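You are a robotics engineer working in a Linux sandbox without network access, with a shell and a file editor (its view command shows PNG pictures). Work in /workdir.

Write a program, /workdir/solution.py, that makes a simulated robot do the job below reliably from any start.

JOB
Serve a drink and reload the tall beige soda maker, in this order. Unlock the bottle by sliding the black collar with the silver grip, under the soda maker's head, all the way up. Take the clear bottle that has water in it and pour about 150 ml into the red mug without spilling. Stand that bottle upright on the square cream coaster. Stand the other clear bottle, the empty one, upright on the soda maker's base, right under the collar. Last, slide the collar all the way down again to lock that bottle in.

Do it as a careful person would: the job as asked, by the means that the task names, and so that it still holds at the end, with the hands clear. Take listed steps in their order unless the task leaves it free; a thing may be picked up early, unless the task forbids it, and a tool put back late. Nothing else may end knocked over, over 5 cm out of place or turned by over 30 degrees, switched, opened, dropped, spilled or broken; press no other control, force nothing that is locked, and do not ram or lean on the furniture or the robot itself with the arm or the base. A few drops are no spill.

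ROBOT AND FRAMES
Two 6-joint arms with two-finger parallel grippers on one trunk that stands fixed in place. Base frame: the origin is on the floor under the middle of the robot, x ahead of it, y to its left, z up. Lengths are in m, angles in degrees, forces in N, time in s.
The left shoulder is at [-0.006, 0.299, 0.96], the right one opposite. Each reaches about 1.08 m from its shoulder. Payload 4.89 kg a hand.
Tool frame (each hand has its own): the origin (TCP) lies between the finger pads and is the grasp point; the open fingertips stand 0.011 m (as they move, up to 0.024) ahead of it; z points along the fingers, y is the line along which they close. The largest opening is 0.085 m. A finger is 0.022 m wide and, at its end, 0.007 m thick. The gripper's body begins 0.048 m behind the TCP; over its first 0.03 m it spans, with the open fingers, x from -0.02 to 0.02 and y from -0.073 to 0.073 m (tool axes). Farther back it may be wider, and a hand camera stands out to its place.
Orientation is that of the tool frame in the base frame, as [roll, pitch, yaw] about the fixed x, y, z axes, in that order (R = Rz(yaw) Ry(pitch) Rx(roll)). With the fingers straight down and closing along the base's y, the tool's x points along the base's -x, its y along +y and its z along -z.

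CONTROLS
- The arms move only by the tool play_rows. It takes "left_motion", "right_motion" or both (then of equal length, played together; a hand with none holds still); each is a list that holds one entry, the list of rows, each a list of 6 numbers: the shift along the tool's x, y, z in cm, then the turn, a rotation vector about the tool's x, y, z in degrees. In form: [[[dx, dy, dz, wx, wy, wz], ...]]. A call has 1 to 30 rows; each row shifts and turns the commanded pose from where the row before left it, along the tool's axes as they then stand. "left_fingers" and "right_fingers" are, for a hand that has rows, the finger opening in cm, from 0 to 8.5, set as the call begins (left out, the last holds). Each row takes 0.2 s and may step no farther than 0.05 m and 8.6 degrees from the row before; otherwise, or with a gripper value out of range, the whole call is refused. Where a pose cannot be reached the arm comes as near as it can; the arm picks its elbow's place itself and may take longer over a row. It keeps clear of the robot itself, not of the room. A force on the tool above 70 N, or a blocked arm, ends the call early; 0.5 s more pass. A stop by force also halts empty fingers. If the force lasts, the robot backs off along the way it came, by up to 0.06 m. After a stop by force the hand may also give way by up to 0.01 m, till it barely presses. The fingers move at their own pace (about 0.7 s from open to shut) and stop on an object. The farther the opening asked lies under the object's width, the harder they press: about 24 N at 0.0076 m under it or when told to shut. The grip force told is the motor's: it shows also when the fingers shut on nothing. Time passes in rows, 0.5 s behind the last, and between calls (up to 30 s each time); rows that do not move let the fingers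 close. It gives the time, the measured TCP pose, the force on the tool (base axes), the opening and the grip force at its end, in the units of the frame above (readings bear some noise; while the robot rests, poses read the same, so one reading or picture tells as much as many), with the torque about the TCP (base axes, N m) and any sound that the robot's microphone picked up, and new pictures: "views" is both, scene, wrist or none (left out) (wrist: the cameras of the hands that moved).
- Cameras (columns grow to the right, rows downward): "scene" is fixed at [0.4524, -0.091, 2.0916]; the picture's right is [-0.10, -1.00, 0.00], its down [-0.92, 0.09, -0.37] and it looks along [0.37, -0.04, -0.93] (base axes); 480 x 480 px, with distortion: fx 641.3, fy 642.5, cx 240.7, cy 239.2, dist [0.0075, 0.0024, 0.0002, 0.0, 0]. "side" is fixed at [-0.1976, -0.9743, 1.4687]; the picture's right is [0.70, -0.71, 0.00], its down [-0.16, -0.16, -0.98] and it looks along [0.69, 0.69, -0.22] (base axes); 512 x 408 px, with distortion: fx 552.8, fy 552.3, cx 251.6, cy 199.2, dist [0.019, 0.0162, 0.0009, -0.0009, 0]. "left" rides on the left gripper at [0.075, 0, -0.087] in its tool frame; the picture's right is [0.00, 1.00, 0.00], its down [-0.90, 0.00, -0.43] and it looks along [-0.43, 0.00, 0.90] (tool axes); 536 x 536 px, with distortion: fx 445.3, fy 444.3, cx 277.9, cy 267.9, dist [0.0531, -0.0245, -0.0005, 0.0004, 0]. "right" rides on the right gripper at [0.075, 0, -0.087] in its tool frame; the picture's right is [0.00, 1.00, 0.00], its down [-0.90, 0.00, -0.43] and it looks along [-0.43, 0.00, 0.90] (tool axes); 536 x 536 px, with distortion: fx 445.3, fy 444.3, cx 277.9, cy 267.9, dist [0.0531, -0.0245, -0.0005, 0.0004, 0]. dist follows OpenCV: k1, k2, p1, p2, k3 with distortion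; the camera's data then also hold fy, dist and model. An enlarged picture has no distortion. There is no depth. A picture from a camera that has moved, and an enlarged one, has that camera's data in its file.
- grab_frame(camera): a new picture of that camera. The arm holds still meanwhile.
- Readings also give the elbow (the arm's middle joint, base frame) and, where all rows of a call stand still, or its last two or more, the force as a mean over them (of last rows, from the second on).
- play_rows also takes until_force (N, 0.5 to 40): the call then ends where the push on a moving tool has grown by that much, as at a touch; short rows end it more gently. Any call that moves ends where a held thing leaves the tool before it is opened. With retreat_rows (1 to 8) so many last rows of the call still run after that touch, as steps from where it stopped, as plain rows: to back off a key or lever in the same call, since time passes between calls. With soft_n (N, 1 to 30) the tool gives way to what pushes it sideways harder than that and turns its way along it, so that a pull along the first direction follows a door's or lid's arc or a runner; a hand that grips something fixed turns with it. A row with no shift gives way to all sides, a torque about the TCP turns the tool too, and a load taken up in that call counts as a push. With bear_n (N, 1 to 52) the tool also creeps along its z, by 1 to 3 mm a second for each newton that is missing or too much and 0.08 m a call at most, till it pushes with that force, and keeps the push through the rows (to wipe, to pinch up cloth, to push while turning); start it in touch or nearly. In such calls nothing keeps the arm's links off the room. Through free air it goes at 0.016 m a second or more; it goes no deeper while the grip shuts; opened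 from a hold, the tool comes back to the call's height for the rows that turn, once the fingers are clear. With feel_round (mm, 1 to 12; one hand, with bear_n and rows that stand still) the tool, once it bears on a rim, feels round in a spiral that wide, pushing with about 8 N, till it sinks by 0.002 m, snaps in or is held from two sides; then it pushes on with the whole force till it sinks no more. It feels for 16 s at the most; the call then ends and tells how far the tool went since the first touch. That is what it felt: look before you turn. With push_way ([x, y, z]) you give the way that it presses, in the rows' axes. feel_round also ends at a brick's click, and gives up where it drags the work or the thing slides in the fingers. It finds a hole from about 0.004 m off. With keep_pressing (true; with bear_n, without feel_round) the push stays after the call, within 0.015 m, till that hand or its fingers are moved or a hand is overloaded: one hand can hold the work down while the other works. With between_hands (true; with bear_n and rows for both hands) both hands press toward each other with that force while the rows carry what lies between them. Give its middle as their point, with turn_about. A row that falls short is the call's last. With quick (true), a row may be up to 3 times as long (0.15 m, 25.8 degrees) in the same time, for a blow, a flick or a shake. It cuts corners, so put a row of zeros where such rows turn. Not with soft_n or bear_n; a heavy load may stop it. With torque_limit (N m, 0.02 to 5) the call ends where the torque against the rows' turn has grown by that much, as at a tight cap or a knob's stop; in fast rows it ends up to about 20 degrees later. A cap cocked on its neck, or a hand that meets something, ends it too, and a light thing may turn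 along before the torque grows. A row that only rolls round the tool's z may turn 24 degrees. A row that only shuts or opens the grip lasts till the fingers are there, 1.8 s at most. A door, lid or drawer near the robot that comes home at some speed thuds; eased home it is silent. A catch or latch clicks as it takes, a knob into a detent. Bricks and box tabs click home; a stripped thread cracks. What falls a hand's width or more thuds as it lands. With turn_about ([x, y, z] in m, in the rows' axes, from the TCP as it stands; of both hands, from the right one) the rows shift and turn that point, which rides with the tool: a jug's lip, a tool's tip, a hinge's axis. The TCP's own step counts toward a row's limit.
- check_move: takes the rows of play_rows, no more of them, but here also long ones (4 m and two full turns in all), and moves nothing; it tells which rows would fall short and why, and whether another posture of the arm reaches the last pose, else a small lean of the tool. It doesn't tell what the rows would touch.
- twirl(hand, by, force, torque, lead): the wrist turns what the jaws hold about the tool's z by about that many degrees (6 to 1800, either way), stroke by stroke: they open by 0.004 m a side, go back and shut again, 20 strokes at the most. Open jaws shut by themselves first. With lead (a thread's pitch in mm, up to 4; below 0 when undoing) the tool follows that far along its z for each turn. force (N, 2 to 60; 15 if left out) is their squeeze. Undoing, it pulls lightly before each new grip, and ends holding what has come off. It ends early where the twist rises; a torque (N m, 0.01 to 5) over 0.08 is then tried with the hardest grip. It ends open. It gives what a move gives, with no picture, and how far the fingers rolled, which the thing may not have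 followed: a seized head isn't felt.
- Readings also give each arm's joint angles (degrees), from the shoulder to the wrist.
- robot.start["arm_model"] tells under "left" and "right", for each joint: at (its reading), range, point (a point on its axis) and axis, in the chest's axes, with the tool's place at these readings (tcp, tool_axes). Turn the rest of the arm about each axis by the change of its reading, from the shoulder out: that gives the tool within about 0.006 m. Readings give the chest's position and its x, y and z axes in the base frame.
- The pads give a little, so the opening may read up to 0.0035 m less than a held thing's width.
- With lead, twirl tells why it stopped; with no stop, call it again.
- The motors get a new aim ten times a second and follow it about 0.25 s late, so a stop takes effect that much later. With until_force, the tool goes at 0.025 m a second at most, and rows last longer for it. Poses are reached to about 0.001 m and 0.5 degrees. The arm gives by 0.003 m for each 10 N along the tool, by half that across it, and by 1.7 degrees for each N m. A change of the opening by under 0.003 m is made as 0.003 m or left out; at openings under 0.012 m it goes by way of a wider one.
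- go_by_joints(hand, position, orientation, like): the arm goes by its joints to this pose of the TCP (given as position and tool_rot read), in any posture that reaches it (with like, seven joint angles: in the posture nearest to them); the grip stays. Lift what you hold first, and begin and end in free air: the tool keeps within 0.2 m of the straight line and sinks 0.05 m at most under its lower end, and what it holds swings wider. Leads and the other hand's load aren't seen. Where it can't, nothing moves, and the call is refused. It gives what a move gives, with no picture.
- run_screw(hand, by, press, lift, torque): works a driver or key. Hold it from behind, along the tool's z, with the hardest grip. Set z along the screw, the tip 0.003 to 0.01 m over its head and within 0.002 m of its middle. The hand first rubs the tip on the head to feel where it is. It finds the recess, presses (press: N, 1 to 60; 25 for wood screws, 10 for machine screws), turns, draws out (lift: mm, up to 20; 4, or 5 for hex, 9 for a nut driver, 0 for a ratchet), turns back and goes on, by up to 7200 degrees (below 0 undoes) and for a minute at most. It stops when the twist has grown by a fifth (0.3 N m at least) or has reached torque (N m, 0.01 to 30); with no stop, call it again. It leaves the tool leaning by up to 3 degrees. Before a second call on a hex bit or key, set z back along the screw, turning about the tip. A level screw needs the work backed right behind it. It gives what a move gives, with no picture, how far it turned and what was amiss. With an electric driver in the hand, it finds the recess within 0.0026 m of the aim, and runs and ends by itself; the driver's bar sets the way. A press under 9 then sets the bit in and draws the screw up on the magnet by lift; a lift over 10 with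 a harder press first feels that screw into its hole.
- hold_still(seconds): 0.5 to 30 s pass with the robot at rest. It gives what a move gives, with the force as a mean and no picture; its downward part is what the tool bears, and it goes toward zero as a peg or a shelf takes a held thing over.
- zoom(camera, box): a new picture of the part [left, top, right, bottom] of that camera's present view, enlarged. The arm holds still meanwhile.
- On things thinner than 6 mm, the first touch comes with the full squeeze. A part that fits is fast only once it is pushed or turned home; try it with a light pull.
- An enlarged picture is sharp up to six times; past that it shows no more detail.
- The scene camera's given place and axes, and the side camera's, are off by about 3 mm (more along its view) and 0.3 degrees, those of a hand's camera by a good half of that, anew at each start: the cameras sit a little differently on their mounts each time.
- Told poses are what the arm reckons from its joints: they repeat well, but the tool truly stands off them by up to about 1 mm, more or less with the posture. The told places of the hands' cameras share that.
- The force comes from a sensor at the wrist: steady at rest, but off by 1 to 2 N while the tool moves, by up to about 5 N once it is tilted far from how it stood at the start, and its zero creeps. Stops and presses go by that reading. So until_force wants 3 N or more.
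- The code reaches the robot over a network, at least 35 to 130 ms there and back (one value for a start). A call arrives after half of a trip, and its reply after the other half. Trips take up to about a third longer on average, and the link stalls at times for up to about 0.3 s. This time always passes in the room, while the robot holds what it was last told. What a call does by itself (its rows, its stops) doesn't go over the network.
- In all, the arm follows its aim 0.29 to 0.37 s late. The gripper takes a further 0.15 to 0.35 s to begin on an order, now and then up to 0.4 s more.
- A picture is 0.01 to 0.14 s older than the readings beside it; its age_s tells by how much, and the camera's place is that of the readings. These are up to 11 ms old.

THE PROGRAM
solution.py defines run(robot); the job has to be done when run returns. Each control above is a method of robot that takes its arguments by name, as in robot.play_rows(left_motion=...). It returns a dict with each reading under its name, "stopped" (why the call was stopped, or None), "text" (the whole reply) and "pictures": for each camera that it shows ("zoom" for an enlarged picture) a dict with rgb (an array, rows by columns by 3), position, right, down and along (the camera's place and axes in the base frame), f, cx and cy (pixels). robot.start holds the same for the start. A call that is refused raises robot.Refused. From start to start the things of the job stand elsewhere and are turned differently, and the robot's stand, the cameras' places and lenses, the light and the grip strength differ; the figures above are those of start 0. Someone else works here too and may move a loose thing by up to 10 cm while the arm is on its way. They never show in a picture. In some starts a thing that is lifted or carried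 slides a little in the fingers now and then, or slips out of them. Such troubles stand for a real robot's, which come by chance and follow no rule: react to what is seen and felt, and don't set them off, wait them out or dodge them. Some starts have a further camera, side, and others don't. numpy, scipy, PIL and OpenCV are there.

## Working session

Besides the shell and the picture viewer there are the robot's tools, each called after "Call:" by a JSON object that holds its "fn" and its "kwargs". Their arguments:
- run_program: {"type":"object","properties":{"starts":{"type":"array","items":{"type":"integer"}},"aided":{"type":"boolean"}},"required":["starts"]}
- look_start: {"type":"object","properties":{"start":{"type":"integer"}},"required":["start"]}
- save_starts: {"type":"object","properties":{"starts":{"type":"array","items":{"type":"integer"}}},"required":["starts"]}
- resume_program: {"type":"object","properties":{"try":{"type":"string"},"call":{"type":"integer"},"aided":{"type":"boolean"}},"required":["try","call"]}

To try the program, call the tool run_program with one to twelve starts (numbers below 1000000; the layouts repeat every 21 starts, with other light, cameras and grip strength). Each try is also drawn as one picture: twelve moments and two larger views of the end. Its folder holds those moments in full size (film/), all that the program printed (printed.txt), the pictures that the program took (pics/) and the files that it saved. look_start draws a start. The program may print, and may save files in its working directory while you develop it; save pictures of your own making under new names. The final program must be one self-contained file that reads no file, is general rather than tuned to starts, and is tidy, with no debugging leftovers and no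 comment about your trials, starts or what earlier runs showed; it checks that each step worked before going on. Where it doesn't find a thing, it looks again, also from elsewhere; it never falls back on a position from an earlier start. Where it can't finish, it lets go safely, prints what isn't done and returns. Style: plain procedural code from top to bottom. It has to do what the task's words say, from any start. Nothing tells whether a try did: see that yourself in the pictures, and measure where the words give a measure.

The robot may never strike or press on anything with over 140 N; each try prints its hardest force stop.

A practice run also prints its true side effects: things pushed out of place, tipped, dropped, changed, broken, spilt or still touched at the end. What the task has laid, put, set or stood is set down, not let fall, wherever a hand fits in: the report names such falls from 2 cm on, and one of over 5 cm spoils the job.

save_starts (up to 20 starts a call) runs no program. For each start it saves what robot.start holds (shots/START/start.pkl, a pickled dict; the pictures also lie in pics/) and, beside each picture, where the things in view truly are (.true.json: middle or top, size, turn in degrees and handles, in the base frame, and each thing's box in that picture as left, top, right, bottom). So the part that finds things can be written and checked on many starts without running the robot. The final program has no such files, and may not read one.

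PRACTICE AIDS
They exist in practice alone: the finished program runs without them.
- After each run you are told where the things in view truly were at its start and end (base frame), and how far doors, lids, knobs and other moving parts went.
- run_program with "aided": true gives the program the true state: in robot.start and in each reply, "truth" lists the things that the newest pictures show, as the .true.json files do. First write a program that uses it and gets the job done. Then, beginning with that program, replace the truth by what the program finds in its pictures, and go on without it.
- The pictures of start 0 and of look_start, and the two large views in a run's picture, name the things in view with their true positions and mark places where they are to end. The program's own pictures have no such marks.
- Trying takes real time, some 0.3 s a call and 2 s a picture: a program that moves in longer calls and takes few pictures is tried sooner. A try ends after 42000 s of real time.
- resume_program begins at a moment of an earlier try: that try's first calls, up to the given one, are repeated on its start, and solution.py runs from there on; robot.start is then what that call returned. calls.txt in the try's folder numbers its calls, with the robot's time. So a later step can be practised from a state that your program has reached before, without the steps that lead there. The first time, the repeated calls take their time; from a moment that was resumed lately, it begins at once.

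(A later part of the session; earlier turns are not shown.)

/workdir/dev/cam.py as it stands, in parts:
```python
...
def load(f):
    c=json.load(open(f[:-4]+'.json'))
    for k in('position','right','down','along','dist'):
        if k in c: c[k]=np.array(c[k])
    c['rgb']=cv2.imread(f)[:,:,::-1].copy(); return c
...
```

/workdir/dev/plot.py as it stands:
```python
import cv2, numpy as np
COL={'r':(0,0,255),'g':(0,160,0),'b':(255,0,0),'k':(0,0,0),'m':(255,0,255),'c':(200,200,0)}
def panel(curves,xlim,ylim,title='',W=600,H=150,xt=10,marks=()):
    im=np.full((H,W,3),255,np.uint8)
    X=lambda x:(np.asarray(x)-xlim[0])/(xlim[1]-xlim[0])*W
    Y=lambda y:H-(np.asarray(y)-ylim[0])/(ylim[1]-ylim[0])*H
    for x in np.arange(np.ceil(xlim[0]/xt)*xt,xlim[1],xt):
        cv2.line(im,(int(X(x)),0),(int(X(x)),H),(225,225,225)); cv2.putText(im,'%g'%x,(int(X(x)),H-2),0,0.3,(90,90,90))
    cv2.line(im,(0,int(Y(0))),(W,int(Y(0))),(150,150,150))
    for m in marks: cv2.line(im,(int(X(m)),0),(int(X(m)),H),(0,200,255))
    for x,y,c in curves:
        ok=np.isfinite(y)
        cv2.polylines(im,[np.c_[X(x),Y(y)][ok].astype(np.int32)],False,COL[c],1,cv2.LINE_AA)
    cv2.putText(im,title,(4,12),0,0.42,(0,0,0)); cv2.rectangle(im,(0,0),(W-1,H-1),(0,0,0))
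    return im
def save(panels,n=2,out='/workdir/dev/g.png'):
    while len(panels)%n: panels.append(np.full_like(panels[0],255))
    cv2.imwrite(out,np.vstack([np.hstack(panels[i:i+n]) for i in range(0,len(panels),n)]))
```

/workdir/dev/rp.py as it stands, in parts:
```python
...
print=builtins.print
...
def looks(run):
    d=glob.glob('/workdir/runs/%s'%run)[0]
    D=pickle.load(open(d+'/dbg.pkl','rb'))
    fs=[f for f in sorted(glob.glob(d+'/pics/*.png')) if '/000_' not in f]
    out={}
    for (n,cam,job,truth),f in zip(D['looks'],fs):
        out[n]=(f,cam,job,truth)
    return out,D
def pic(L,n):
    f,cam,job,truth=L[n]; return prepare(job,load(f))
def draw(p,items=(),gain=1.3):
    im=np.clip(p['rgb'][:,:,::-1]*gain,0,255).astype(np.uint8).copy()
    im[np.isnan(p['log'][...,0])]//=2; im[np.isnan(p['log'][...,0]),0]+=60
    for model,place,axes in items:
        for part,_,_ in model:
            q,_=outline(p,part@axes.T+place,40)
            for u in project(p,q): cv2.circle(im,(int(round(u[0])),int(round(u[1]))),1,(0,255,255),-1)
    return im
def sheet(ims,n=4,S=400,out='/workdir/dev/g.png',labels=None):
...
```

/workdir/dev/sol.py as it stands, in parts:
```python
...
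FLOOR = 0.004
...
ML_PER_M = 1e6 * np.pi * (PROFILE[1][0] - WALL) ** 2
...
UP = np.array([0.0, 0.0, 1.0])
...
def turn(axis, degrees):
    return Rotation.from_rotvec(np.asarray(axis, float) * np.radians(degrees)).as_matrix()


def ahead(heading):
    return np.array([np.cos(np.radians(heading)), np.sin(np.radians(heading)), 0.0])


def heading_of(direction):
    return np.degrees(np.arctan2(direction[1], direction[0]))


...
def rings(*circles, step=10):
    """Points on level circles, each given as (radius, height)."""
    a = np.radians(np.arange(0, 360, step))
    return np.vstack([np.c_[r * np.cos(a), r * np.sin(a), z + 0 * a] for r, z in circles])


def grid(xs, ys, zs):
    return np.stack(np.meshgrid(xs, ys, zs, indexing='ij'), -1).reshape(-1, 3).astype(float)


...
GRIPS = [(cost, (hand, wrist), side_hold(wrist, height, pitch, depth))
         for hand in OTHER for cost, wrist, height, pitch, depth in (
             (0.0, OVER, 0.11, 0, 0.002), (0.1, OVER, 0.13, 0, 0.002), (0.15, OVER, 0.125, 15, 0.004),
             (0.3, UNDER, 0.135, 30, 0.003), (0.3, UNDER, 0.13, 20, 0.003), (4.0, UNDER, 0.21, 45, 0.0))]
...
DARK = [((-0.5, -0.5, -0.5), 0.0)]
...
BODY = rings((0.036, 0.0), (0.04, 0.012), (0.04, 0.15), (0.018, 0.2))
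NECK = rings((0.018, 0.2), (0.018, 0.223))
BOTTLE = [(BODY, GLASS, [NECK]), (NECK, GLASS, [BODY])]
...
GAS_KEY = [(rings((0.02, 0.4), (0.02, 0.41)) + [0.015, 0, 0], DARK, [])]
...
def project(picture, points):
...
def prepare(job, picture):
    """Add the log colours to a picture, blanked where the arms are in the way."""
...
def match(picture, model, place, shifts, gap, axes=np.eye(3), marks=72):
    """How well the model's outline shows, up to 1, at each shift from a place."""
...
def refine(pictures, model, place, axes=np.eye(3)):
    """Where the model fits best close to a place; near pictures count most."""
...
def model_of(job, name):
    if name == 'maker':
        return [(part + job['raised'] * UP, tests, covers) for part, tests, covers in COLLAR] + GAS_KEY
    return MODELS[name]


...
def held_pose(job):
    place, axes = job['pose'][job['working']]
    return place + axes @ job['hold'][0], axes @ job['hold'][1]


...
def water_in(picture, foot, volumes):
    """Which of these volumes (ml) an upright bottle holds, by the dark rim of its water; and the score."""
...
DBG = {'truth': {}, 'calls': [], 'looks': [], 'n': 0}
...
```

View /workdir/dev/g.png

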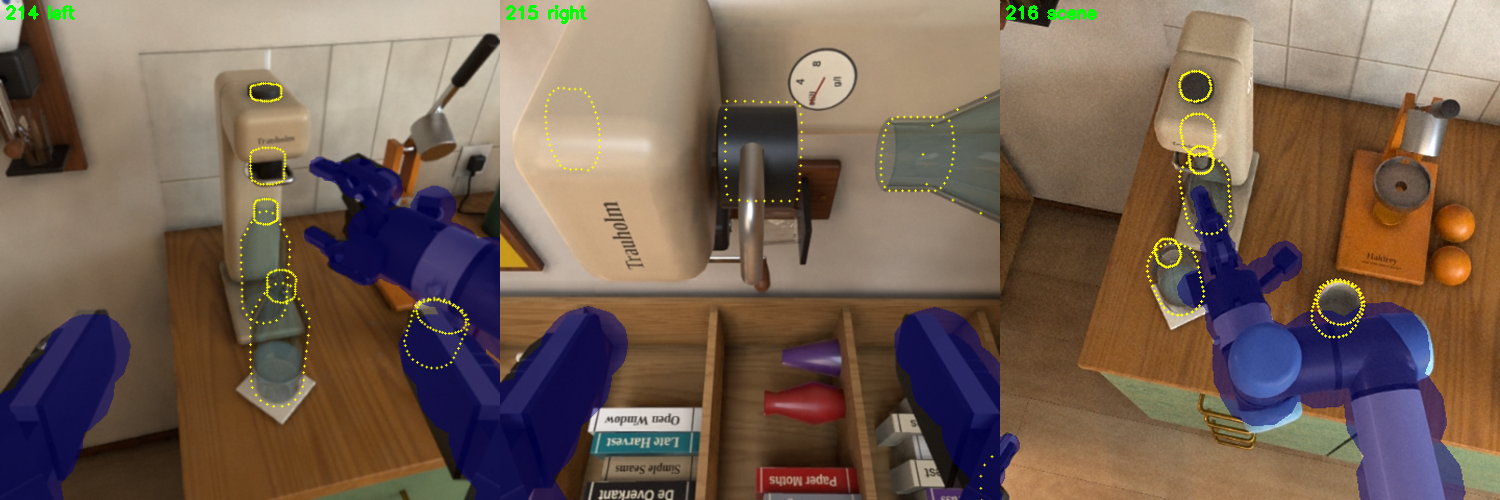

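```bash
cd /workdir/dev && cat > neck.py <<'E'
from rp import *
def zooms(run):
    L,D=looks(run)
    return L,[n for n in L if D['calls'][n-1][0]=='zoom']
if __name__=='__main__':
    ims=[];lab=[]
    for run in sys.argv[1:]:
        L,z=zooms(run)
        for n in z[:2]:
            p=pic(L,n);job=L[n][2]
            m=model_of(job,'maker')[:1]
            c=refine([p],m,job['maker']);b=refine([p],BOTTLE,job['empty'])
            ims.append(draw(p,[(m,c,I),(BOTTLE,b,I)]));lab.append('%s %d'%(run[4:],n))
    sheet(ims,4,380,labels=lab)
E
python neck.py 017_start11 017_start15
```

```text
(no output)
```

View /workdir/dev/g.png

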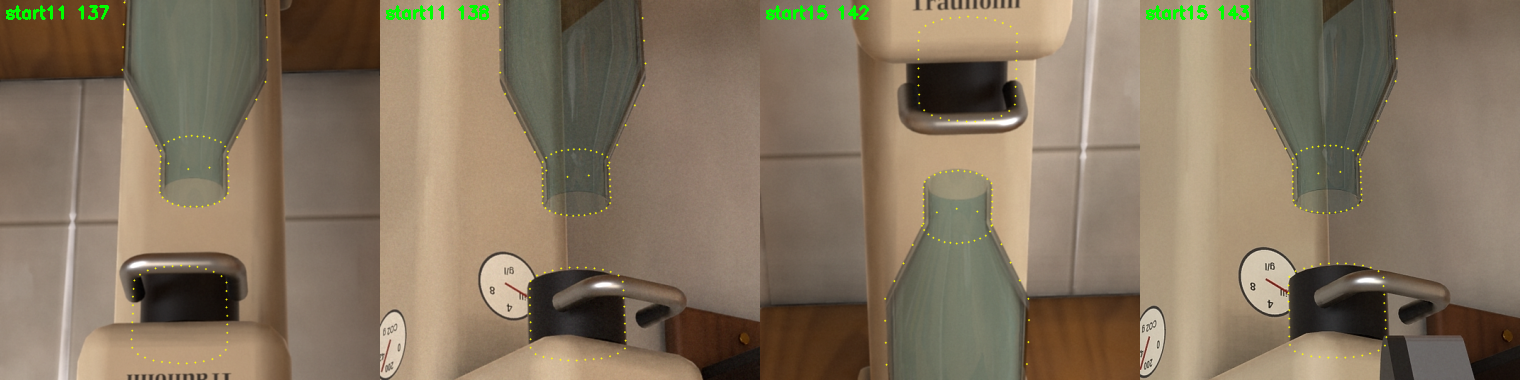

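```bash
cd /workdir/dev && cat > t20.py <<'E'
from rp import *
from neck import zooms
HEAD=grid([-0.043,0.15],[-0.046,0.046],[0.332,0.4])
LOOP=grid([-0.064,0.004],[-0.032,0.032],[0.258,0.27])
CYL=rings((0.024,0.245),(0.024,0.279))
def models(r):
    return {'old':[(CYL+r*UP,DARK,[])]+GAS_KEY,'head':[(CYL+r*UP,DARK,[HEAD])]+GAS_KEY,'both':[(CYL+r*UP,DARK,[HEAD,LOOP+r*UP])]+GAS_KEY}
rows=[];zr=[]
rng=np.random.default_rng(0)
for d in sorted(glob.glob('/workdir/runs/01[67]_*'))[int(sys.argv[1])::2]:
    run=d.split('/')[-1];L,D=looks(run);T=None;seen=set()
    for n,(f,cam,job,truth) in L.items():
        for t in truth or []:
            if t['name']=='bottle collar': T=np.r_[t['centre'][:2],0.9]+[0.017,0,0]; r=0.046-t['now']
        if T is None or (run=='017_start17' and n>217): continue
        p=pic(L,n);z=D['calls'][n-1][0]=='zoom'
        key=(cam,z,round(r,2),tuple((p['position']/0.02).round()),tuple((p['along']*10).round()))
        if key in seen: continue
        seen.add(key)
        u=project(p,T+0.28*UP)
        if not(0<u[0]<p['rgb'].shape[1] and 0<u[1]<p['rgb'].shape[0]): continue
        st=T+np.r_[rng.normal(0,0.002,2),0];fr=turn(UP,heading_of(T-p['position']))
        o={}
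        for k,m in models(r).items():
            if z: m=m[:1]
            e=refine([p],m,st);o[k]=(*((e-T)@fr)[:2]*1000,match(p,m,e,np.zeros((1,3)),0.005)[0])
        rows.append((run,n,'zoom' if z else 'scene' if cam=='scene' else 'near' if np.linalg.norm(p['position']-T-0.28*UP)<0.33 else 'far',r>0.02,o))
pickle.dump(rows,open('fit%s.pkl'%sys.argv[1],'wb'))
E
export OMP_NUM_THREADS=1; (python t20.py 0 & python t20.py 1; wait); cat > t21.py <<'E'
import pickle,numpy as np
R=pickle.load(open('fit0.pkl','rb'))+pickle.load(open('fit1.pkl','rb'))
for kind in ('scene','far','near','zoom'):
  for up in (False,True):
    for k in R[0][4]:
        A=np.array([r[4][k] for r in R if r[2]==kind and r[3]==up])
        if not len(A): continue
        B=A[A[:,2]>0.25]
        print('%-5s up=%d %-5s n %3d/%3d score %.2f along %5.1f sd %.1f max %4.1f | side %5.1f sd %.1f max %4.1f'%(kind,up,k,len(B),len(A),B[:,2].mean(),B[:,0].mean(),B[:,0].std(),abs(B[:,0]).max(),B[:,1].mean(),B[:,1].std(),abs(B[:,1]).max()))
E
python t21.py
```

```text
scene up=0 old   n  14/ 14 score 0.49 along   0.6 sd 4.0 max 10.1 | side   0.7 sd 2.6 max  5.4
scene up=0 head  n  14/ 14 score 0.72 along   0.6 sd 4.0 max  9.8 | side   0.7 sd 2.6 max  5.4
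scene up=0 both  n  14/ 14 score 0.72 along   0.8 sd 4.0 max  9.8 | side   0.7 sd 2.7 max  5.4
scene up=1 old   n  14/ 14 score 0.31 along   0.7 sd 4.2 max 10.4 | side   0.7 sd 2.5 max  5.4
scene up=1 head  n  14/ 14 score 0.63 along   0.4 sd 4.2 max 10.7 | side   0.7 sd 2.5 max  5.7
scene up=1 both  n  14/ 14 score 0.73 along   0.9 sd 4.0 max  9.5 | side   0.7 sd 2.6 max  5.4
far   up=0 old   n  39/ 42 score 0.69 along  -0.6 sd 5.3 max 11.9 | side   0.0 sd 2.3 max  5.2
far   up=0 head  n  39/ 42 score 0.69 along  -0.6 sd 5.3 max 11.9 | side   0.0 sd 2.3 max  5.2
far   up=0 both  n  34/ 42 score 0.76 along  -2.2 sd 5.2 max 11.8 | side  -0.2 sd 2.1 max  5.3
far   up=1 old   n 108/136 score 0.49 along  -0.3 sd 7.0 max 15.1 | side   0.4 sd 2.5 max  5.8
far   up=1 head  n 113/136 score 0.61 along   0.7 sd 6.9 max 15.1 | side   0.4 sd 2.4 max  5.8
far   up=1 both  n 101/136 score 0.65 along   0.7 sd 6.6 max 15.2 | side   0.4 sd 2.4 max  5.2
near  up=0 old   n  23/ 24 score 0.40 along  -5.6 sd 4.0 max 11.7 | side  -0.7 sd 1.3 max  2.8
near  up=0 head  n  23/ 24 score 0.40 along  -5.6 sd 4.0 max 11.7 | side  -0.7 sd 1.3 max  2.8
near  up=0 both  n  23/ 24 score 0.39 along  -5.0 sd 4.5 max 11.7 | side  -0.7 sd 1.3 max  3.0
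near  up=1 old   n  19/ 28 score 0.33 along  -3.8 sd 4.7 max 11.5 | side  -0.4 sd 1.4 max  2.5
near  up=1 head  n  18/ 28 score 0.34 along  -4.3 sd 4.4 max 10.5 | side  -0.5 sd 1.4 max  2.5
near  up=1 both  n  17/ 28 score 0.33 along  -4.2 sd 5.1 max 10.9 | side   0.1 sd 2.8 max 10.1
zoom  up=1 old   n  20/ 22 score 0.39 along  -2.3 sd 4.9 max 10.0 | side  -0.6 sd 2.5 max  6.1
zoom  up=1 head  n  21/ 22 score 0.63 along   0.2 sd 6.1 max 12.5 | side  -0.6 sd 2.5 max  6.1
zoom  up=1 both  n  14/ 22 score 0.93 along  -1.9 sd 4.4 max 11.1 | side  -2.2 sd 4.0 max 10.7
```

```bash
cd /workdir/dev && cat > t22.py <<'E'
from rp import *
from neck import zooms
HEAD=grid([-0.043,0.15],[-0.046,0.046],[0.332,0.4])
CYL=rings((0.024,0.245),(0.024,0.279))+0.046*UP
CORE=rings((0.021,0.0),(0.021,0.5))
D2=[((-0.5,-0.5,-0.5),0.0),((-0.5,-0.5,-0.5),0.008)]
M={'old':[(CYL,DARK,[])],'sides':[(CYL,DARK,[HEAD,CORE])],'sides2':[(CYL,D2,[HEAD,CORE])],'d2':[(CYL,D2,[HEAD])]}
def lateral(p,m,place,side):
    sh=np.outer(np.arange(-0.012,0.0121,0.0003),side)
    sc=match(p,m,place,sh,0.001,marks=200); return place+sh[sc.argmax()],sc.max()
R=[]
for d in sorted(glob.glob('/workdir/runs/01[2367]_*')):
    run=d.split('/')[-1]
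    try: L,z=zooms(run)
    except Exception: continue
    for n in z:
        f,cam,job,truth=L[n];T=B=None
        for t in (L[n-1][3] or [])+(truth or []):
            if t['name']=='bottle collar': T=np.r_[t['centre'][:2],0.9]+[0.017,0,0]
            if t['name']=='soda bottle' and abs(t['foot_top_z'][0]-0.92)<0.003: B=np.r_[t['centre'][:2],0.92]
        if T is None or B is None: continue
        job['wrist']=job['wrist'];p=pic(L,n);side=ahead(heading_of(T-p['position'])+90)
        b=refine([p],BOTTLE,job['empty']);b2,_=lateral(p,BOTTLE,job['empty'],side)
        o=[]
        for k,m in M.items():
            c=refine([p],m,job['maker']) if k=='old' else lateral(p,m,job['maker'],side)[0]
            o.append(1000*side@(c-b-(T-B)))
        o.append(1000*side@(b2-b))
        R.append(o)
        if max(map(abs,o))>2: print(run,n,cam,np.round(o,1))
R=np.array(R);print(len(R),list(M),R.mean(0),R.std(0),abs(R).max(0))
E
python t22.py
```

```text
013_start5 129 left [-2.2 -0.2 -2.  -2.   0.4]
017_start11 137 left [-5.9  0.5  0.2  0.2 -0.2]
017_start11 154 left [-5.3  0.9  0.3  0.3 -0.2]
017_start13 250 left [ 1.   2.1  1.8  1.8 -0.2]
017_start15 142 left [-5.1 -0.   0.3  0.3 -0. ]
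017_start15 158 left [-5.5 -0.5 -0.2 -0.2 -0.3]
66 ['old', 'sides', 'sides2', 'd2'] [-0.192  0.156  0.088  0.047 -0.036] [1.503 0.55  0.587 0.633 0.315] [5.915 2.084 2.019 2.019 0.956]
```

```bash
cd /workdir/dev && grep -E "water|hold|tilt|log|POURED|touch" ../runs/017_start21/log.txt | cut -c1-210 | head -44; grep -E "water|hold|tilt|log|POURED|touch" ../runs/017_start17/log.txt | cut -c1-170 | sed -n 1,32p
```

```text
   water 447 score 1.53 #52
   water 448 score 1.25 #54
   hold #54 slide -0.2 height 110 w 0.0796 left [3.6, -0.5, -0.2] tilt 0
   water 443 score 1.36 #62
   hold #62 slide 0.9 height 111 w 0.0796 left [4.5, -0.4, 0.1] tilt 0
   tilt 81.0 -> 87.2 wanted 122 129.8 672.782874617737
   log [(1.1, 685.0), (2.2, 665.6), (3.3, 650.4), (4.4, 638.1), (5.5, 634.0), (6.5, 625.9), (7.6, 618.8), (8.7, 611.6), (9.8, 609.6), (10.9, 608.6), (12.0, 602.4), (13.1, 605.5), (14.2, 604.5)] missing 11
   water 357 score 1.26 #80
   POURED 90
   water 355 score 1.41 #85
   hold #85 slide 0.4 height 111 w 0.0796 left [4.7, -0.3, 0.4] tilt 0
   tilt 83.9 -> 88.1 wanted 57 162.1 632.0081549439349
   log [(1.1, 618.8), (2.1, 614.7), (3.2, 608.6), (4.3, 606.5), (5.4, 605.5), (6.5, 602.4), (7.6, 602.4), (8.7, 605.5), (9.7, 602.4), (10.8, 604.5), (11.9, 600.4), (13.0, 597.3), (14.1, 601.4)] missing 36
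   water 334 score 1.14 #103
   POURED 113
   water 337 score 1.16 #108
   hold #108 slide -0.7 height 110 w 0.0796 left [4.5, -0.2, 0.4] tilt 1
   tilt 84.6 -> 88.1 wanted 34 194.0 570.8460754332314
   log [(1.1, 593.3), (2.2, 590.2), (3.3, 589.2), (4.4, 586.1), (5.6, 590.2), (6.7, 588.2), (7.8, 593.3), (8.8, 588.2), (9.9, 592.3), (11.0, 585.1), (12.1, 584.1), (13.2, 582.1), (14.3, 581.0)] missing 16
   water 333 score 1.15 #126
   POURED 114
   water 325 score 1.14 #131
   hold #131 slide 1.8 height 112 w 0.0796 left [4.6, -0.5, 2.5] tilt 0
   tilt 84.7 -> 88.1 wanted 33 226.0 540.2650356778797
   log [(1.1, 581.0), (2.2, 582.1), (3.3, 574.9), (4.4, 577.0), (5.5, 568.8), (6.6, 566.8), (7.7, 565.7), (8.7, 564.7), (9.8, 564.7), (10.9, 565.7), (12.0, 566.8), (13.1, 564.7), (14.2, 561.7)] missing 13
   water 334 score 1.24 #149
   POURED 113
   water 331 score 1.40 #154
   hold #154 slide 0.7 height 113 w 0.0796 left [4.4, -0.0, 2.8] tilt 1
   tilt 84.6 -> 88.1 wanted 34 258.0 591.2334352701325
   log [(1.1, 567.8), (2.2, 573.9), (3.2, 568.8), (4.3, 568.8), (5.4, 566.8), (6.5, 570.8), (7.6, 569.8), (8.7, 568.8), (9.8, 571.9), (10.9, 568.8), (11.9, 572.9), (13.0, 571.9), (14.1, 568.8)] missing 42
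   water 323 score 1.12 #172
   POURED 124
   water 325 score 1.13 #177
   hold #177 slide -0.4 height 112 w 0.0796 left [4.5, -0.8, 1.9] tilt 0
   tilt 85.0 -> 88.1 wanted 23 289.7 570.8460754332314
   log [(1.1, 579.0), (2.2, 579.0), (3.3, 577.0), (4.4, 575.9), (5.5, 577.0), (6.6, 573.9), (7.7, 568.8), (8.8, 571.9), (9.9, 571.9), (10.9, 569.8), (12.0, 569.8), (13.1, 568.8), (14.2, 570.8)] missing 16
   water 332 score 1.12 #195
   POURED 115
   water 329 score 1.36 #200
   hold #200 slide 0.7 height 113 w 0.0796 left [4.5, 0.2, 2.3] tilt 0
   tilt 84.7 -> 88.1 wanted 32 321.9 540.2650356778797
   log [(1.1, 542.3), (2.2, 543.3), (3.3, 545.4), (4.3, 543.3), (5.4, 544.3), (6.5, 543.3), (7.6, 544.3), (8.7, 543.3), (9.8, 543.3), (10.9, 541.3), (11.9, 539.2), (13.0, 539.2), (14.1, 543.3)] missing 38
   water 334 score 1.19 #218
   water 424 score 1.26 #54
   water 425 score 1.17 #56
   hold #56 slide -0.2 height 110 w 0.0796 left [3.9, -0.1, -0.4] tilt 0
   water 417 score 1.52 #64
   hold #64 slide 1.5 height 111 w 0.0796 left [3.5, -0.3, 1.1] tilt 1
   tilt 81.7 -> 88.0 wanted 122 134.1 662.5891946992865
   log [(1.0, 651.4), (2.1, 627.9), (3.2, 612.6), (4.2, 602.4), (5.3, 597.3), (6.4, 589.2), (7.5, 585.1), (8.6, 583.1), (9.7, 581.0), (10.7, 578.0), (11.8, 572.9)] missin
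   water 312 score 1.06 #80
   POURED 112
   water 312 score 1.05 #85
   hold #85 slide 0.0 height 111 w 0.0792 left [3.3, 0.1, 0.4] tilt 0
   tilt 85.4 -> 88.9 wanted 35 165.3 509.6839959225281
   log [(1.0, 513.8), (2.1, 509.7), (3.2, 504.6), (4.3, 498.5), (5.4, 496.4), (6.4, 493.4), (7.5, 493.4), (8.6, 495.4), (9.7, 493.4), (10.8, 491.3), (11.8, 489.3), (12.9,
   water 285 score 0.84 #102
   POURED 139
   water 288 score 0.88 #107
   hold #107 slide -0.7 height 111 w 0.0792 left [3.3, 0.0, -0.5] tilt 0
   tilt 86.3 -> 88.9 wanted 8 196.7 468.9092762487258
   log [(1.0, 487.3), (2.1, 481.1)] missing -12
   water 283 score 0.82 #114
   POURED 141
   water 274 score 0.92 #119
   hold #119 slide 2.0 height 113 w 0.0792 left [2.7, 0.1, 1.0] tilt 0
   tilt 86.3 -> 88.9 wanted 6 216.8 509.6839959225281
   log [(1.0, 510.7), (2.1, 508.7)] missing -1
   water 288 score 0.85 #126
   POURED 136
   water 279 score 1.01 #131
   hold #131 slide 2.0 height 115 w 0.0792 left [2.9, -1.1, 3.2] tilt 0
   tilt 86.2 -> 88.9 wanted 11 237.2 530.0713557594293
   log [(1.1, 503.6), (2.2, 499.5)] missing -2
   water 294 score 0.79 #138
```

```bash
cd /workdir/dev && cat > t23.py <<'E'
from rp import *
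from plot import *
import sol
def one(run,n,lo,hi):
    L,D=looks(run);p=pic(L,n);job=L[n][2];foot=held_pose(job)[0]
    v=np.arange(lo,hi);w,s=water_in(p,foot,v);sc=sol.DBG['scores'][1]
    im=np.clip(p['rgb'][:,:,::-1]*1.5,0,255).astype(np.uint8).copy()
    for q in project(p,foot+rings((0.0365,FLOOR+w/ML_PER_M),step=15)): cv2.circle(im,(int(q[0]),int(q[1])),1,(0,255,255),-1)
    for a,b in zip(range(len(v)),sc): cv2.circle(im,(int(a*536/len(v)),int(200-80*b)),1,(0,255,0),-1)
    print(run,n,w,round(s,2),foot.round(4),held_pose(job)[1][:,2].round(4))
    return im
A=sys.argv[1:];ims=[]
for a in A:
    run,ns,lo,hi=a.split(':')
    ims+=[one(run,int(n),int(lo),int(hi)) for n in ns.split(',')]
sheet(ims,3,500)
E
python t23.py 017_start17:114,119,126,131:230:340 017_start13:46,48:450:620
```

```text
017_start17 114 283 0.82 [ 0.699 -0.209  1.012] [0.003 0.002 1.   ]
017_start17 119 274 0.92 [ 0.7   -0.208  1.012] [-0.005  0.     1.   ]
017_start17 126 288 0.85 [ 0.699 -0.208  1.012] [0.    0.005 1.   ]
017_start17 131 279 1.01 [ 0.699 -0.208  1.012] [ 0.003 -0.005  1.   ]
017_start13 46 549 0.68 [0.987 0.103 0.92 ] [-0.005 -0.001  1.   ]
017_start13 48 536 0.54 [0.987 0.103 0.947] [-0.003 -0.001  1.   ]
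```

View /workdir/dev/g.png

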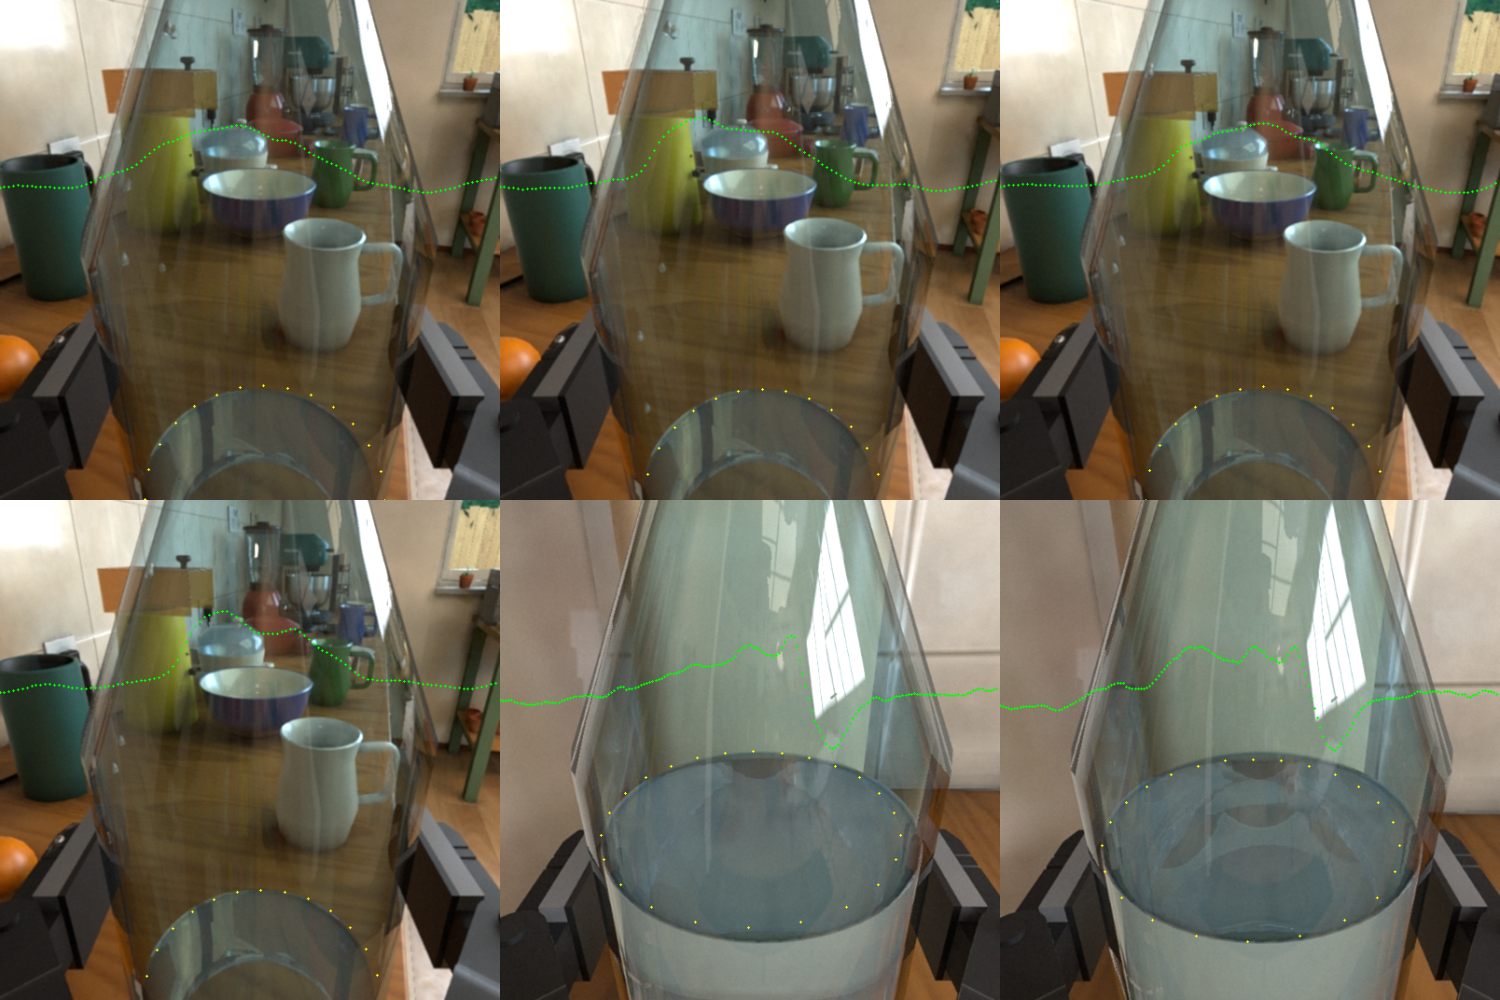

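```bash
cd /workdir/dev && cat > holds2.py <<'E'
from rp import *
S=[]
for d in sorted(glob.glob('/workdir/runs/01[2367]_*')):
    run=d.split('/')[-1]
    try: L,D=looks(run)
    except Exception: continue
    pours=0;last=0
    for n,(f,cam,job,truth) in L.items():
        if not job.get('held') or cam!=job['working'] or job.get('grip') is None or D['calls'][n-1][0]=='zoom': continue
        P,R=job['pose'][cam];hold=GRIPS[job['grip']][2]
        bs=[t for t in truth or [] if t['name']=='soda bottle' and np.linalg.norm(np.array(t['centre'])-P)<0.1]
        if not bs: continue
        foot,axes=P+R@hold[0],R@hold[1]
        true=axes.T@(np.array(bs[0]['centre'])-foot-0.1115*axes[:,2])
        pours=sum(1 for c,a,r in D['calls'][:n] if c=='play_rows' and len(a.get('left_motion',a.get('right_motion'))[0])==29 and abs(a.get('left_motion',a.get('right_motion'))[0][10][5])>1.5)
        S.append(dict(run=run,n=n,f=f,job=job,foot=foot,axes=axes,true=true,tilt=bs[0]['tilt'],pours=pours,name=job['held']))
pickle.dump(S,open('holds.pkl','wb'));print(len(S))
E
python holds2.py; cat > t24.py <<'E'
from rp import *
S=pickle.load(open('holds.pkl','rb'))
def mk(tests): return [(BODY,tests,[NECK])]
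V={'g5':mk([((-5.0,0,0),0.0),((-9.0,4.5,4.5),0.005)]),'edge':mk([((-5.0,0,0),0.0)]),'tint':mk([((-9.0,4.5,4.5),0.003)]),'grey':mk([((-2.0,-2,-2),0.0)])}
ds=np.arange(-0.009,0.0121,0.001);ls=np.arange(-0.003,0.0031,0.0005);ss=np.arange(-0.034,0.0061,0.002)
out={}
for i in range(int(sys.argv[1]),len(S),2):
    s=S[i]
    if s['run']=='017_start21' and i%5: continue
    p=prepare(s['job'],load(s['f']));sh=grid(ds,ls,ss)@s['axes'].T
    out[i]={k:match(p,m,s['foot'],sh,0.0005,s['axes'],160).reshape(len(ds),len(ls),len(ss)).astype(np.float16) for k,m in V.items()}
pickle.dump(out,open('fit%s.pkl'%sys.argv[1],'wb'))
E
export OMP_NUM_THREADS=1; time (python t24.py 0 & python t24.py 1; wait); cat > t25.py <<'E'
import pickle,numpy as np
np.set_printoptions(precision=1,suppress=True,linewidth=200)
S=pickle.load(open('holds.pkl','rb'));O={**pickle.load(open('fit0.pkl','rb')),**pickle.load(open('fit1.pkl','rb'))}
ds=np.arange(-0.009,0.0121,0.001);ls=np.arange(-0.003,0.0031,0.0005);ss=np.arange(-0.034,0.0061,0.002)
for k in ('g5','edge','tint','grey','g5+edge','edge+tint','g5+grey'):
  for known in (0,1):
    E=[];R=[]
    for i,o in sorted(O.items()):
        s=S[i]
        if s['true'][2]<-0.034: continue
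        A=sum(o[x].astype(float) for x in k.split('+'))/len(k.split('+'))-200*ds[:,None,None]**2
        if known: A=A-10*(abs(ss-s['true'][2])>0.0021)
        a,b,c=np.unravel_index(A.argmax(),A.shape);E.append(1000*(np.array([ds[a],ls[b],ss[c]])-s['true']));R.append(s['run']+s['job']['working'])
    E=np.array(E);R=np.array(R);W=E.copy()
    for r in set(R): W[R==r]-=np.median(E[R==r],0)
    print('%-10s known slide %d n %d mean'%(k,known,len(E)),E.mean(0),'sd',E.std(0),'max',abs(E).max(0),'| within run sd',W.std(0),'max',abs(W).max(0))
T=np.array([1000*S[i]['true'] for i in O]);print(T.mean(0),T.std(0),abs(T).max(0))
E
python t25.py
```

```text
400
g5         known slide 0 n 350 mean [ 2.5 -0.  -1.5] sd [3.7 1.5 3.8] max [12.4  4.2 11.2] | within run sd [2.3 0.8 3.1] max [8.6 2.9 9.2]
g5         known slide 1 n 350 mean [ 3.3 -0.2 -0.1] sd [3.6 1.5 1.1] max [11.9  4.2  2.1] | within run sd [2.4 0.9 1. ] max [11.8  3.4  3.4]
edge       known slide 0 n 350 mean [ 3. -0. -2.] sd [3.7 1.5 3.6] max [13.   4.2 11.1] | within run sd [2.2 0.9 2.9] max [6.6 4.1 9.7]
edge       known slide 1 n 350 mean [ 3.6 -0.3 -0.3] sd [3.4 1.6 1.1] max [11.3  4.4  2.1] | within run sd [2.2 1.  0.9] max [10.4  3.8  2.5]
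tint       known slide 0 n 350 mean [ 4.1  0.  -1.9] sd [3.9 1.6 4.5] max [16.2  4.2 18.4] | within run sd [3.1 1.  3.9] max [11.8  3.2 13.6]
tint       known slide 1 n 350 mean [ 4.9  0.  -0.1] sd [4.1 1.6 1.2] max [15.4  4.2  2.1] | within run sd [3.  1.2 1.1] max [10.5  4.2  3.4]
grey       known slide 0 n 350 mean [ 2.  -0.1 -2.9] sd [3.6 1.6 3.7] max [12.2  4.4 15.5] | within run sd [2.3 0.9 3. ] max [10.2  4.  12. ]
grey       known slide 1 n 350 mean [ 3.4 -0.2 -0.3] sd [4.  1.6 1.1] max [13.6  4.4  2.1] | within run sd [2.8 1.1 0.9] max [11.6  3.8  3.3]
g5+edge    known slide 0 n 350 mean [ 2.6 -0.  -1.7] sd [3.6 1.5 3.8] max [13.   4.2 15.5] | within run sd [2.2 0.9 3.1] max [ 6.7  3.7 15.2]
g5+edge    known slide 1 n 350 mean [ 3.4 -0.2 -0.2] sd [3.6 1.6 1.1] max [11.9  4.2  2.1] | within run sd [2.4 1.  1. ] max [11.8  3.3  3.4]
edge+tint  known slide 0 n 350 mean [ 2.7 -0.  -2.3] sd [3.4 1.5 3.8] max [12.6  4.2 11.2] | within run sd [2.1 0.8 3.2] max [ 7.5  3.8 13.2]
edge+tint  known slide 1 n 350 mean [ 3.9 -0.  -0.3] sd [3.3 1.6 1.2] max [12.6  4.2  2.1] | within run sd [2.1 1.  1. ] max [7.4 4.  3.3]
g5+grey    known slide 0 n 350 mean [ 1.9 -0.1 -2.4] sd [3.5 1.5 3.8] max [13.   4.2 13.1] | within run sd [2.  0.8 3.1] max [ 8.   3.9 13.1]
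g5+grey    known slide 1 n 350 mean [ 3.1 -0.2 -0.2] sd [3.9 1.6 1.1] max [12.8  4.2  2.1] | within run sd [2.6 1.  0.9] max [11.8  3.3  3.4]
[ 0.7  0.1 -1.6] [3.9 0.6 6.9] [25.8  3.  58.6]
real	1m1.929s
user	1m43.773s
sys	0m16.917s
```

```bash
cd /workdir/dev && cat > t26.py <<'E'
from rp import *
S=pickle.load(open('holds.pkl','rb'))
R0=0.0365
def mk(*tt): return [(rings((R0,0.0),step=4),t,[]) for t in tt]
V={'dark':mk([((-2.0,-2,-2),0.0)]),'blue':mk([((-8.0,0,8),0.002)]),'blue0':mk([((-8.0,0,8),0.0)]),'red':mk([((-6.0,0,0),0.0)])}
ds=np.arange(-0.009,0.0101,0.001);ls=np.arange(-0.004,0.0041,0.001)
out={}
for i in range(int(sys.argv[1]),len(S),2):
    s=S[i]
    if s['name']!='full' or (s['run']=='017_start21' and i%3) or s['tilt']>8: continue
    p=prepare(s['job'],load(s['f']));foot=s['foot']
    tf=foot+s['axes']@s['true']
    w,sc=water_in(p,tf,np.arange(150,660));lev=FLOOR+w/ML_PER_M+s['true'][2]
    zs=lev+np.arange(-0.016,0.0161,0.0005)
    fr=turn(UP,heading_of(s['axes'][:,0]))
    sh=grid(ds,ls,zs-lev)@fr.T
    o={k:match(p,m,foot+lev*UP,sh,0.0003,np.eye(3),120).reshape(len(ds),len(ls),len(zs)).astype(np.float16) for k,m in V.items()}
    w0=water_in(p,foot+s['true'][2]*UP,np.arange(150,660))[0]
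    out[i]=(o,zs,w,w0)
pickle.dump(out,open('fit%s.pkl'%sys.argv[1],'wb'))
E
export OMP_NUM_THREADS=1; time (python t26.py 0 & python t26.py 1; wait); cat > t27.py <<'E'
import pickle,numpy as np,sys
np.set_printoptions(precision=1,suppress=True,linewidth=200)
S=pickle.load(open('holds.pkl','rb'));O={**pickle.load(open('fit0.pkl','rb')),**pickle.load(open('fit1.pkl','rb'))}
ds=np.arange(-0.009,0.0101,0.001);ls=np.arange(-0.004,0.0041,0.001);K=4536.5
I=sorted(O);G=np.array(['%s %d'%(S[i]['run'],S[i]['pours']) for i in I]);RR=np.array([S[i]['run']+S[i]['job']['working'] for i in I])
def spread(v,G):
    w=np.concatenate([(v[G==g]-v[G==g].mean())*np.sqrt((G==g).sum()/((G==g).sum()-1)) for g in set(G) if (G==g).sum()>1]);return 'sd %.1f max %.1f'%(w.std(),abs(w).max())
print('old true depth',spread(np.array([O[i][2] for i in I],float),G),'old nominal',spread(np.array([O[i][3] for i in I],float),G))
for k in ('dark','blue','blue0','red','dark+blue','dark+blue0','red+blue','dark+dark+blue'):
    E=[];Vv=[];Sc=[]
    for i in I:
        s=S[i];o,zs,w,w0=O[i]
        A=sum(o[x].astype(float) for x in k.split('+'))/len(k.split('+'))-100*ds[:,None,None]**2
        a,b,c=np.unravel_index(A.argmax(),A.shape);E.append(1000*(np.array([ds[a],ls[b]])-s['true'][:2]));Vv.append((zs[c]-s['true'][2]-0.004)*K*1000);Sc.append(A.max())
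    E=np.array(E);Vv=np.array(Vv);P=np.array([S[i]['pours']>0 for i in I]);W=np.array([O[i][2] for i in I])
    print('%-15s'%k,'vol',spread(Vv,G),'| depth err before %.1f after %.1f sd %.1f'%(E[~P,0].mean(),E[P,0].mean(),E[:,0].std()),'within',spread(E[:,0],RR),'| vs old %.1f %.1f'%((Vv-W)[~P].mean(),(Vv-W)[P].mean()),'score min %.2f mean %.2f'%(min(Sc),np.mean(Sc)))
E
python t27.py
```

```text
old true depth sd 4.4 max 33.1 old nominal sd 6.2 max 29.7
dark            vol sd 17722.8 max 78003.4 | depth err before -1.6 after -2.4 sd 3.9 within sd 2.6 max 16.6 | vs old 497149.0 364550.7 score min 0.05 mean 0.24
blue            vol sd 6053.0 max 28188.5 | depth err before -3.6 after -1.2 sd 4.4 within sd 2.5 max 8.0 | vs old 505788.7 357393.8 score min 0.22 mean 0.56
blue0           vol sd 3580.0 max 24466.2 | depth err before -1.9 after -2.1 sd 3.5 within sd 1.5 max 7.6 | vs old 498295.9 353737.6 score min 0.16 mean 0.48
red             vol sd 4433.8 max 44546.6 | depth err before -1.5 after -1.0 sd 3.3 within sd 1.1 max 7.4 | vs old 496078.6 347668.2 score min 0.11 mean 0.38
dark+blue       vol sd 7565.1 max 29873.6 | depth err before -2.5 after -3.2 sd 3.7 within sd 2.0 max 7.9 | vs old 501405.1 364871.7 score min 0.18 mean 0.32
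dark+blue0      vol sd 3905.4 max 15552.9 | depth err before -1.6 after -1.4 sd 3.4 within sd 1.2 max 6.8 | vs old 496333.4 348828.3 score min 0.14 mean 0.28
red+blue        vol sd 4960.2 max 17087.6 | depth err before -2.1 after -1.8 sd 3.4 within sd 1.4 max 7.7 | vs old 498958.5 352836.5 score min 0.22 mean 0.40
dark+dark+blue  vol sd 8909.5 max 35706.1 | depth err before -2.1 after -3.0 sd 3.7 within sd 2.1 max 8.9 | vs old 499595.6 361453.8 score min 0.13 mean 0.28
real	1m9.626s
user	1m52.253s
sys	0m22.212s
```

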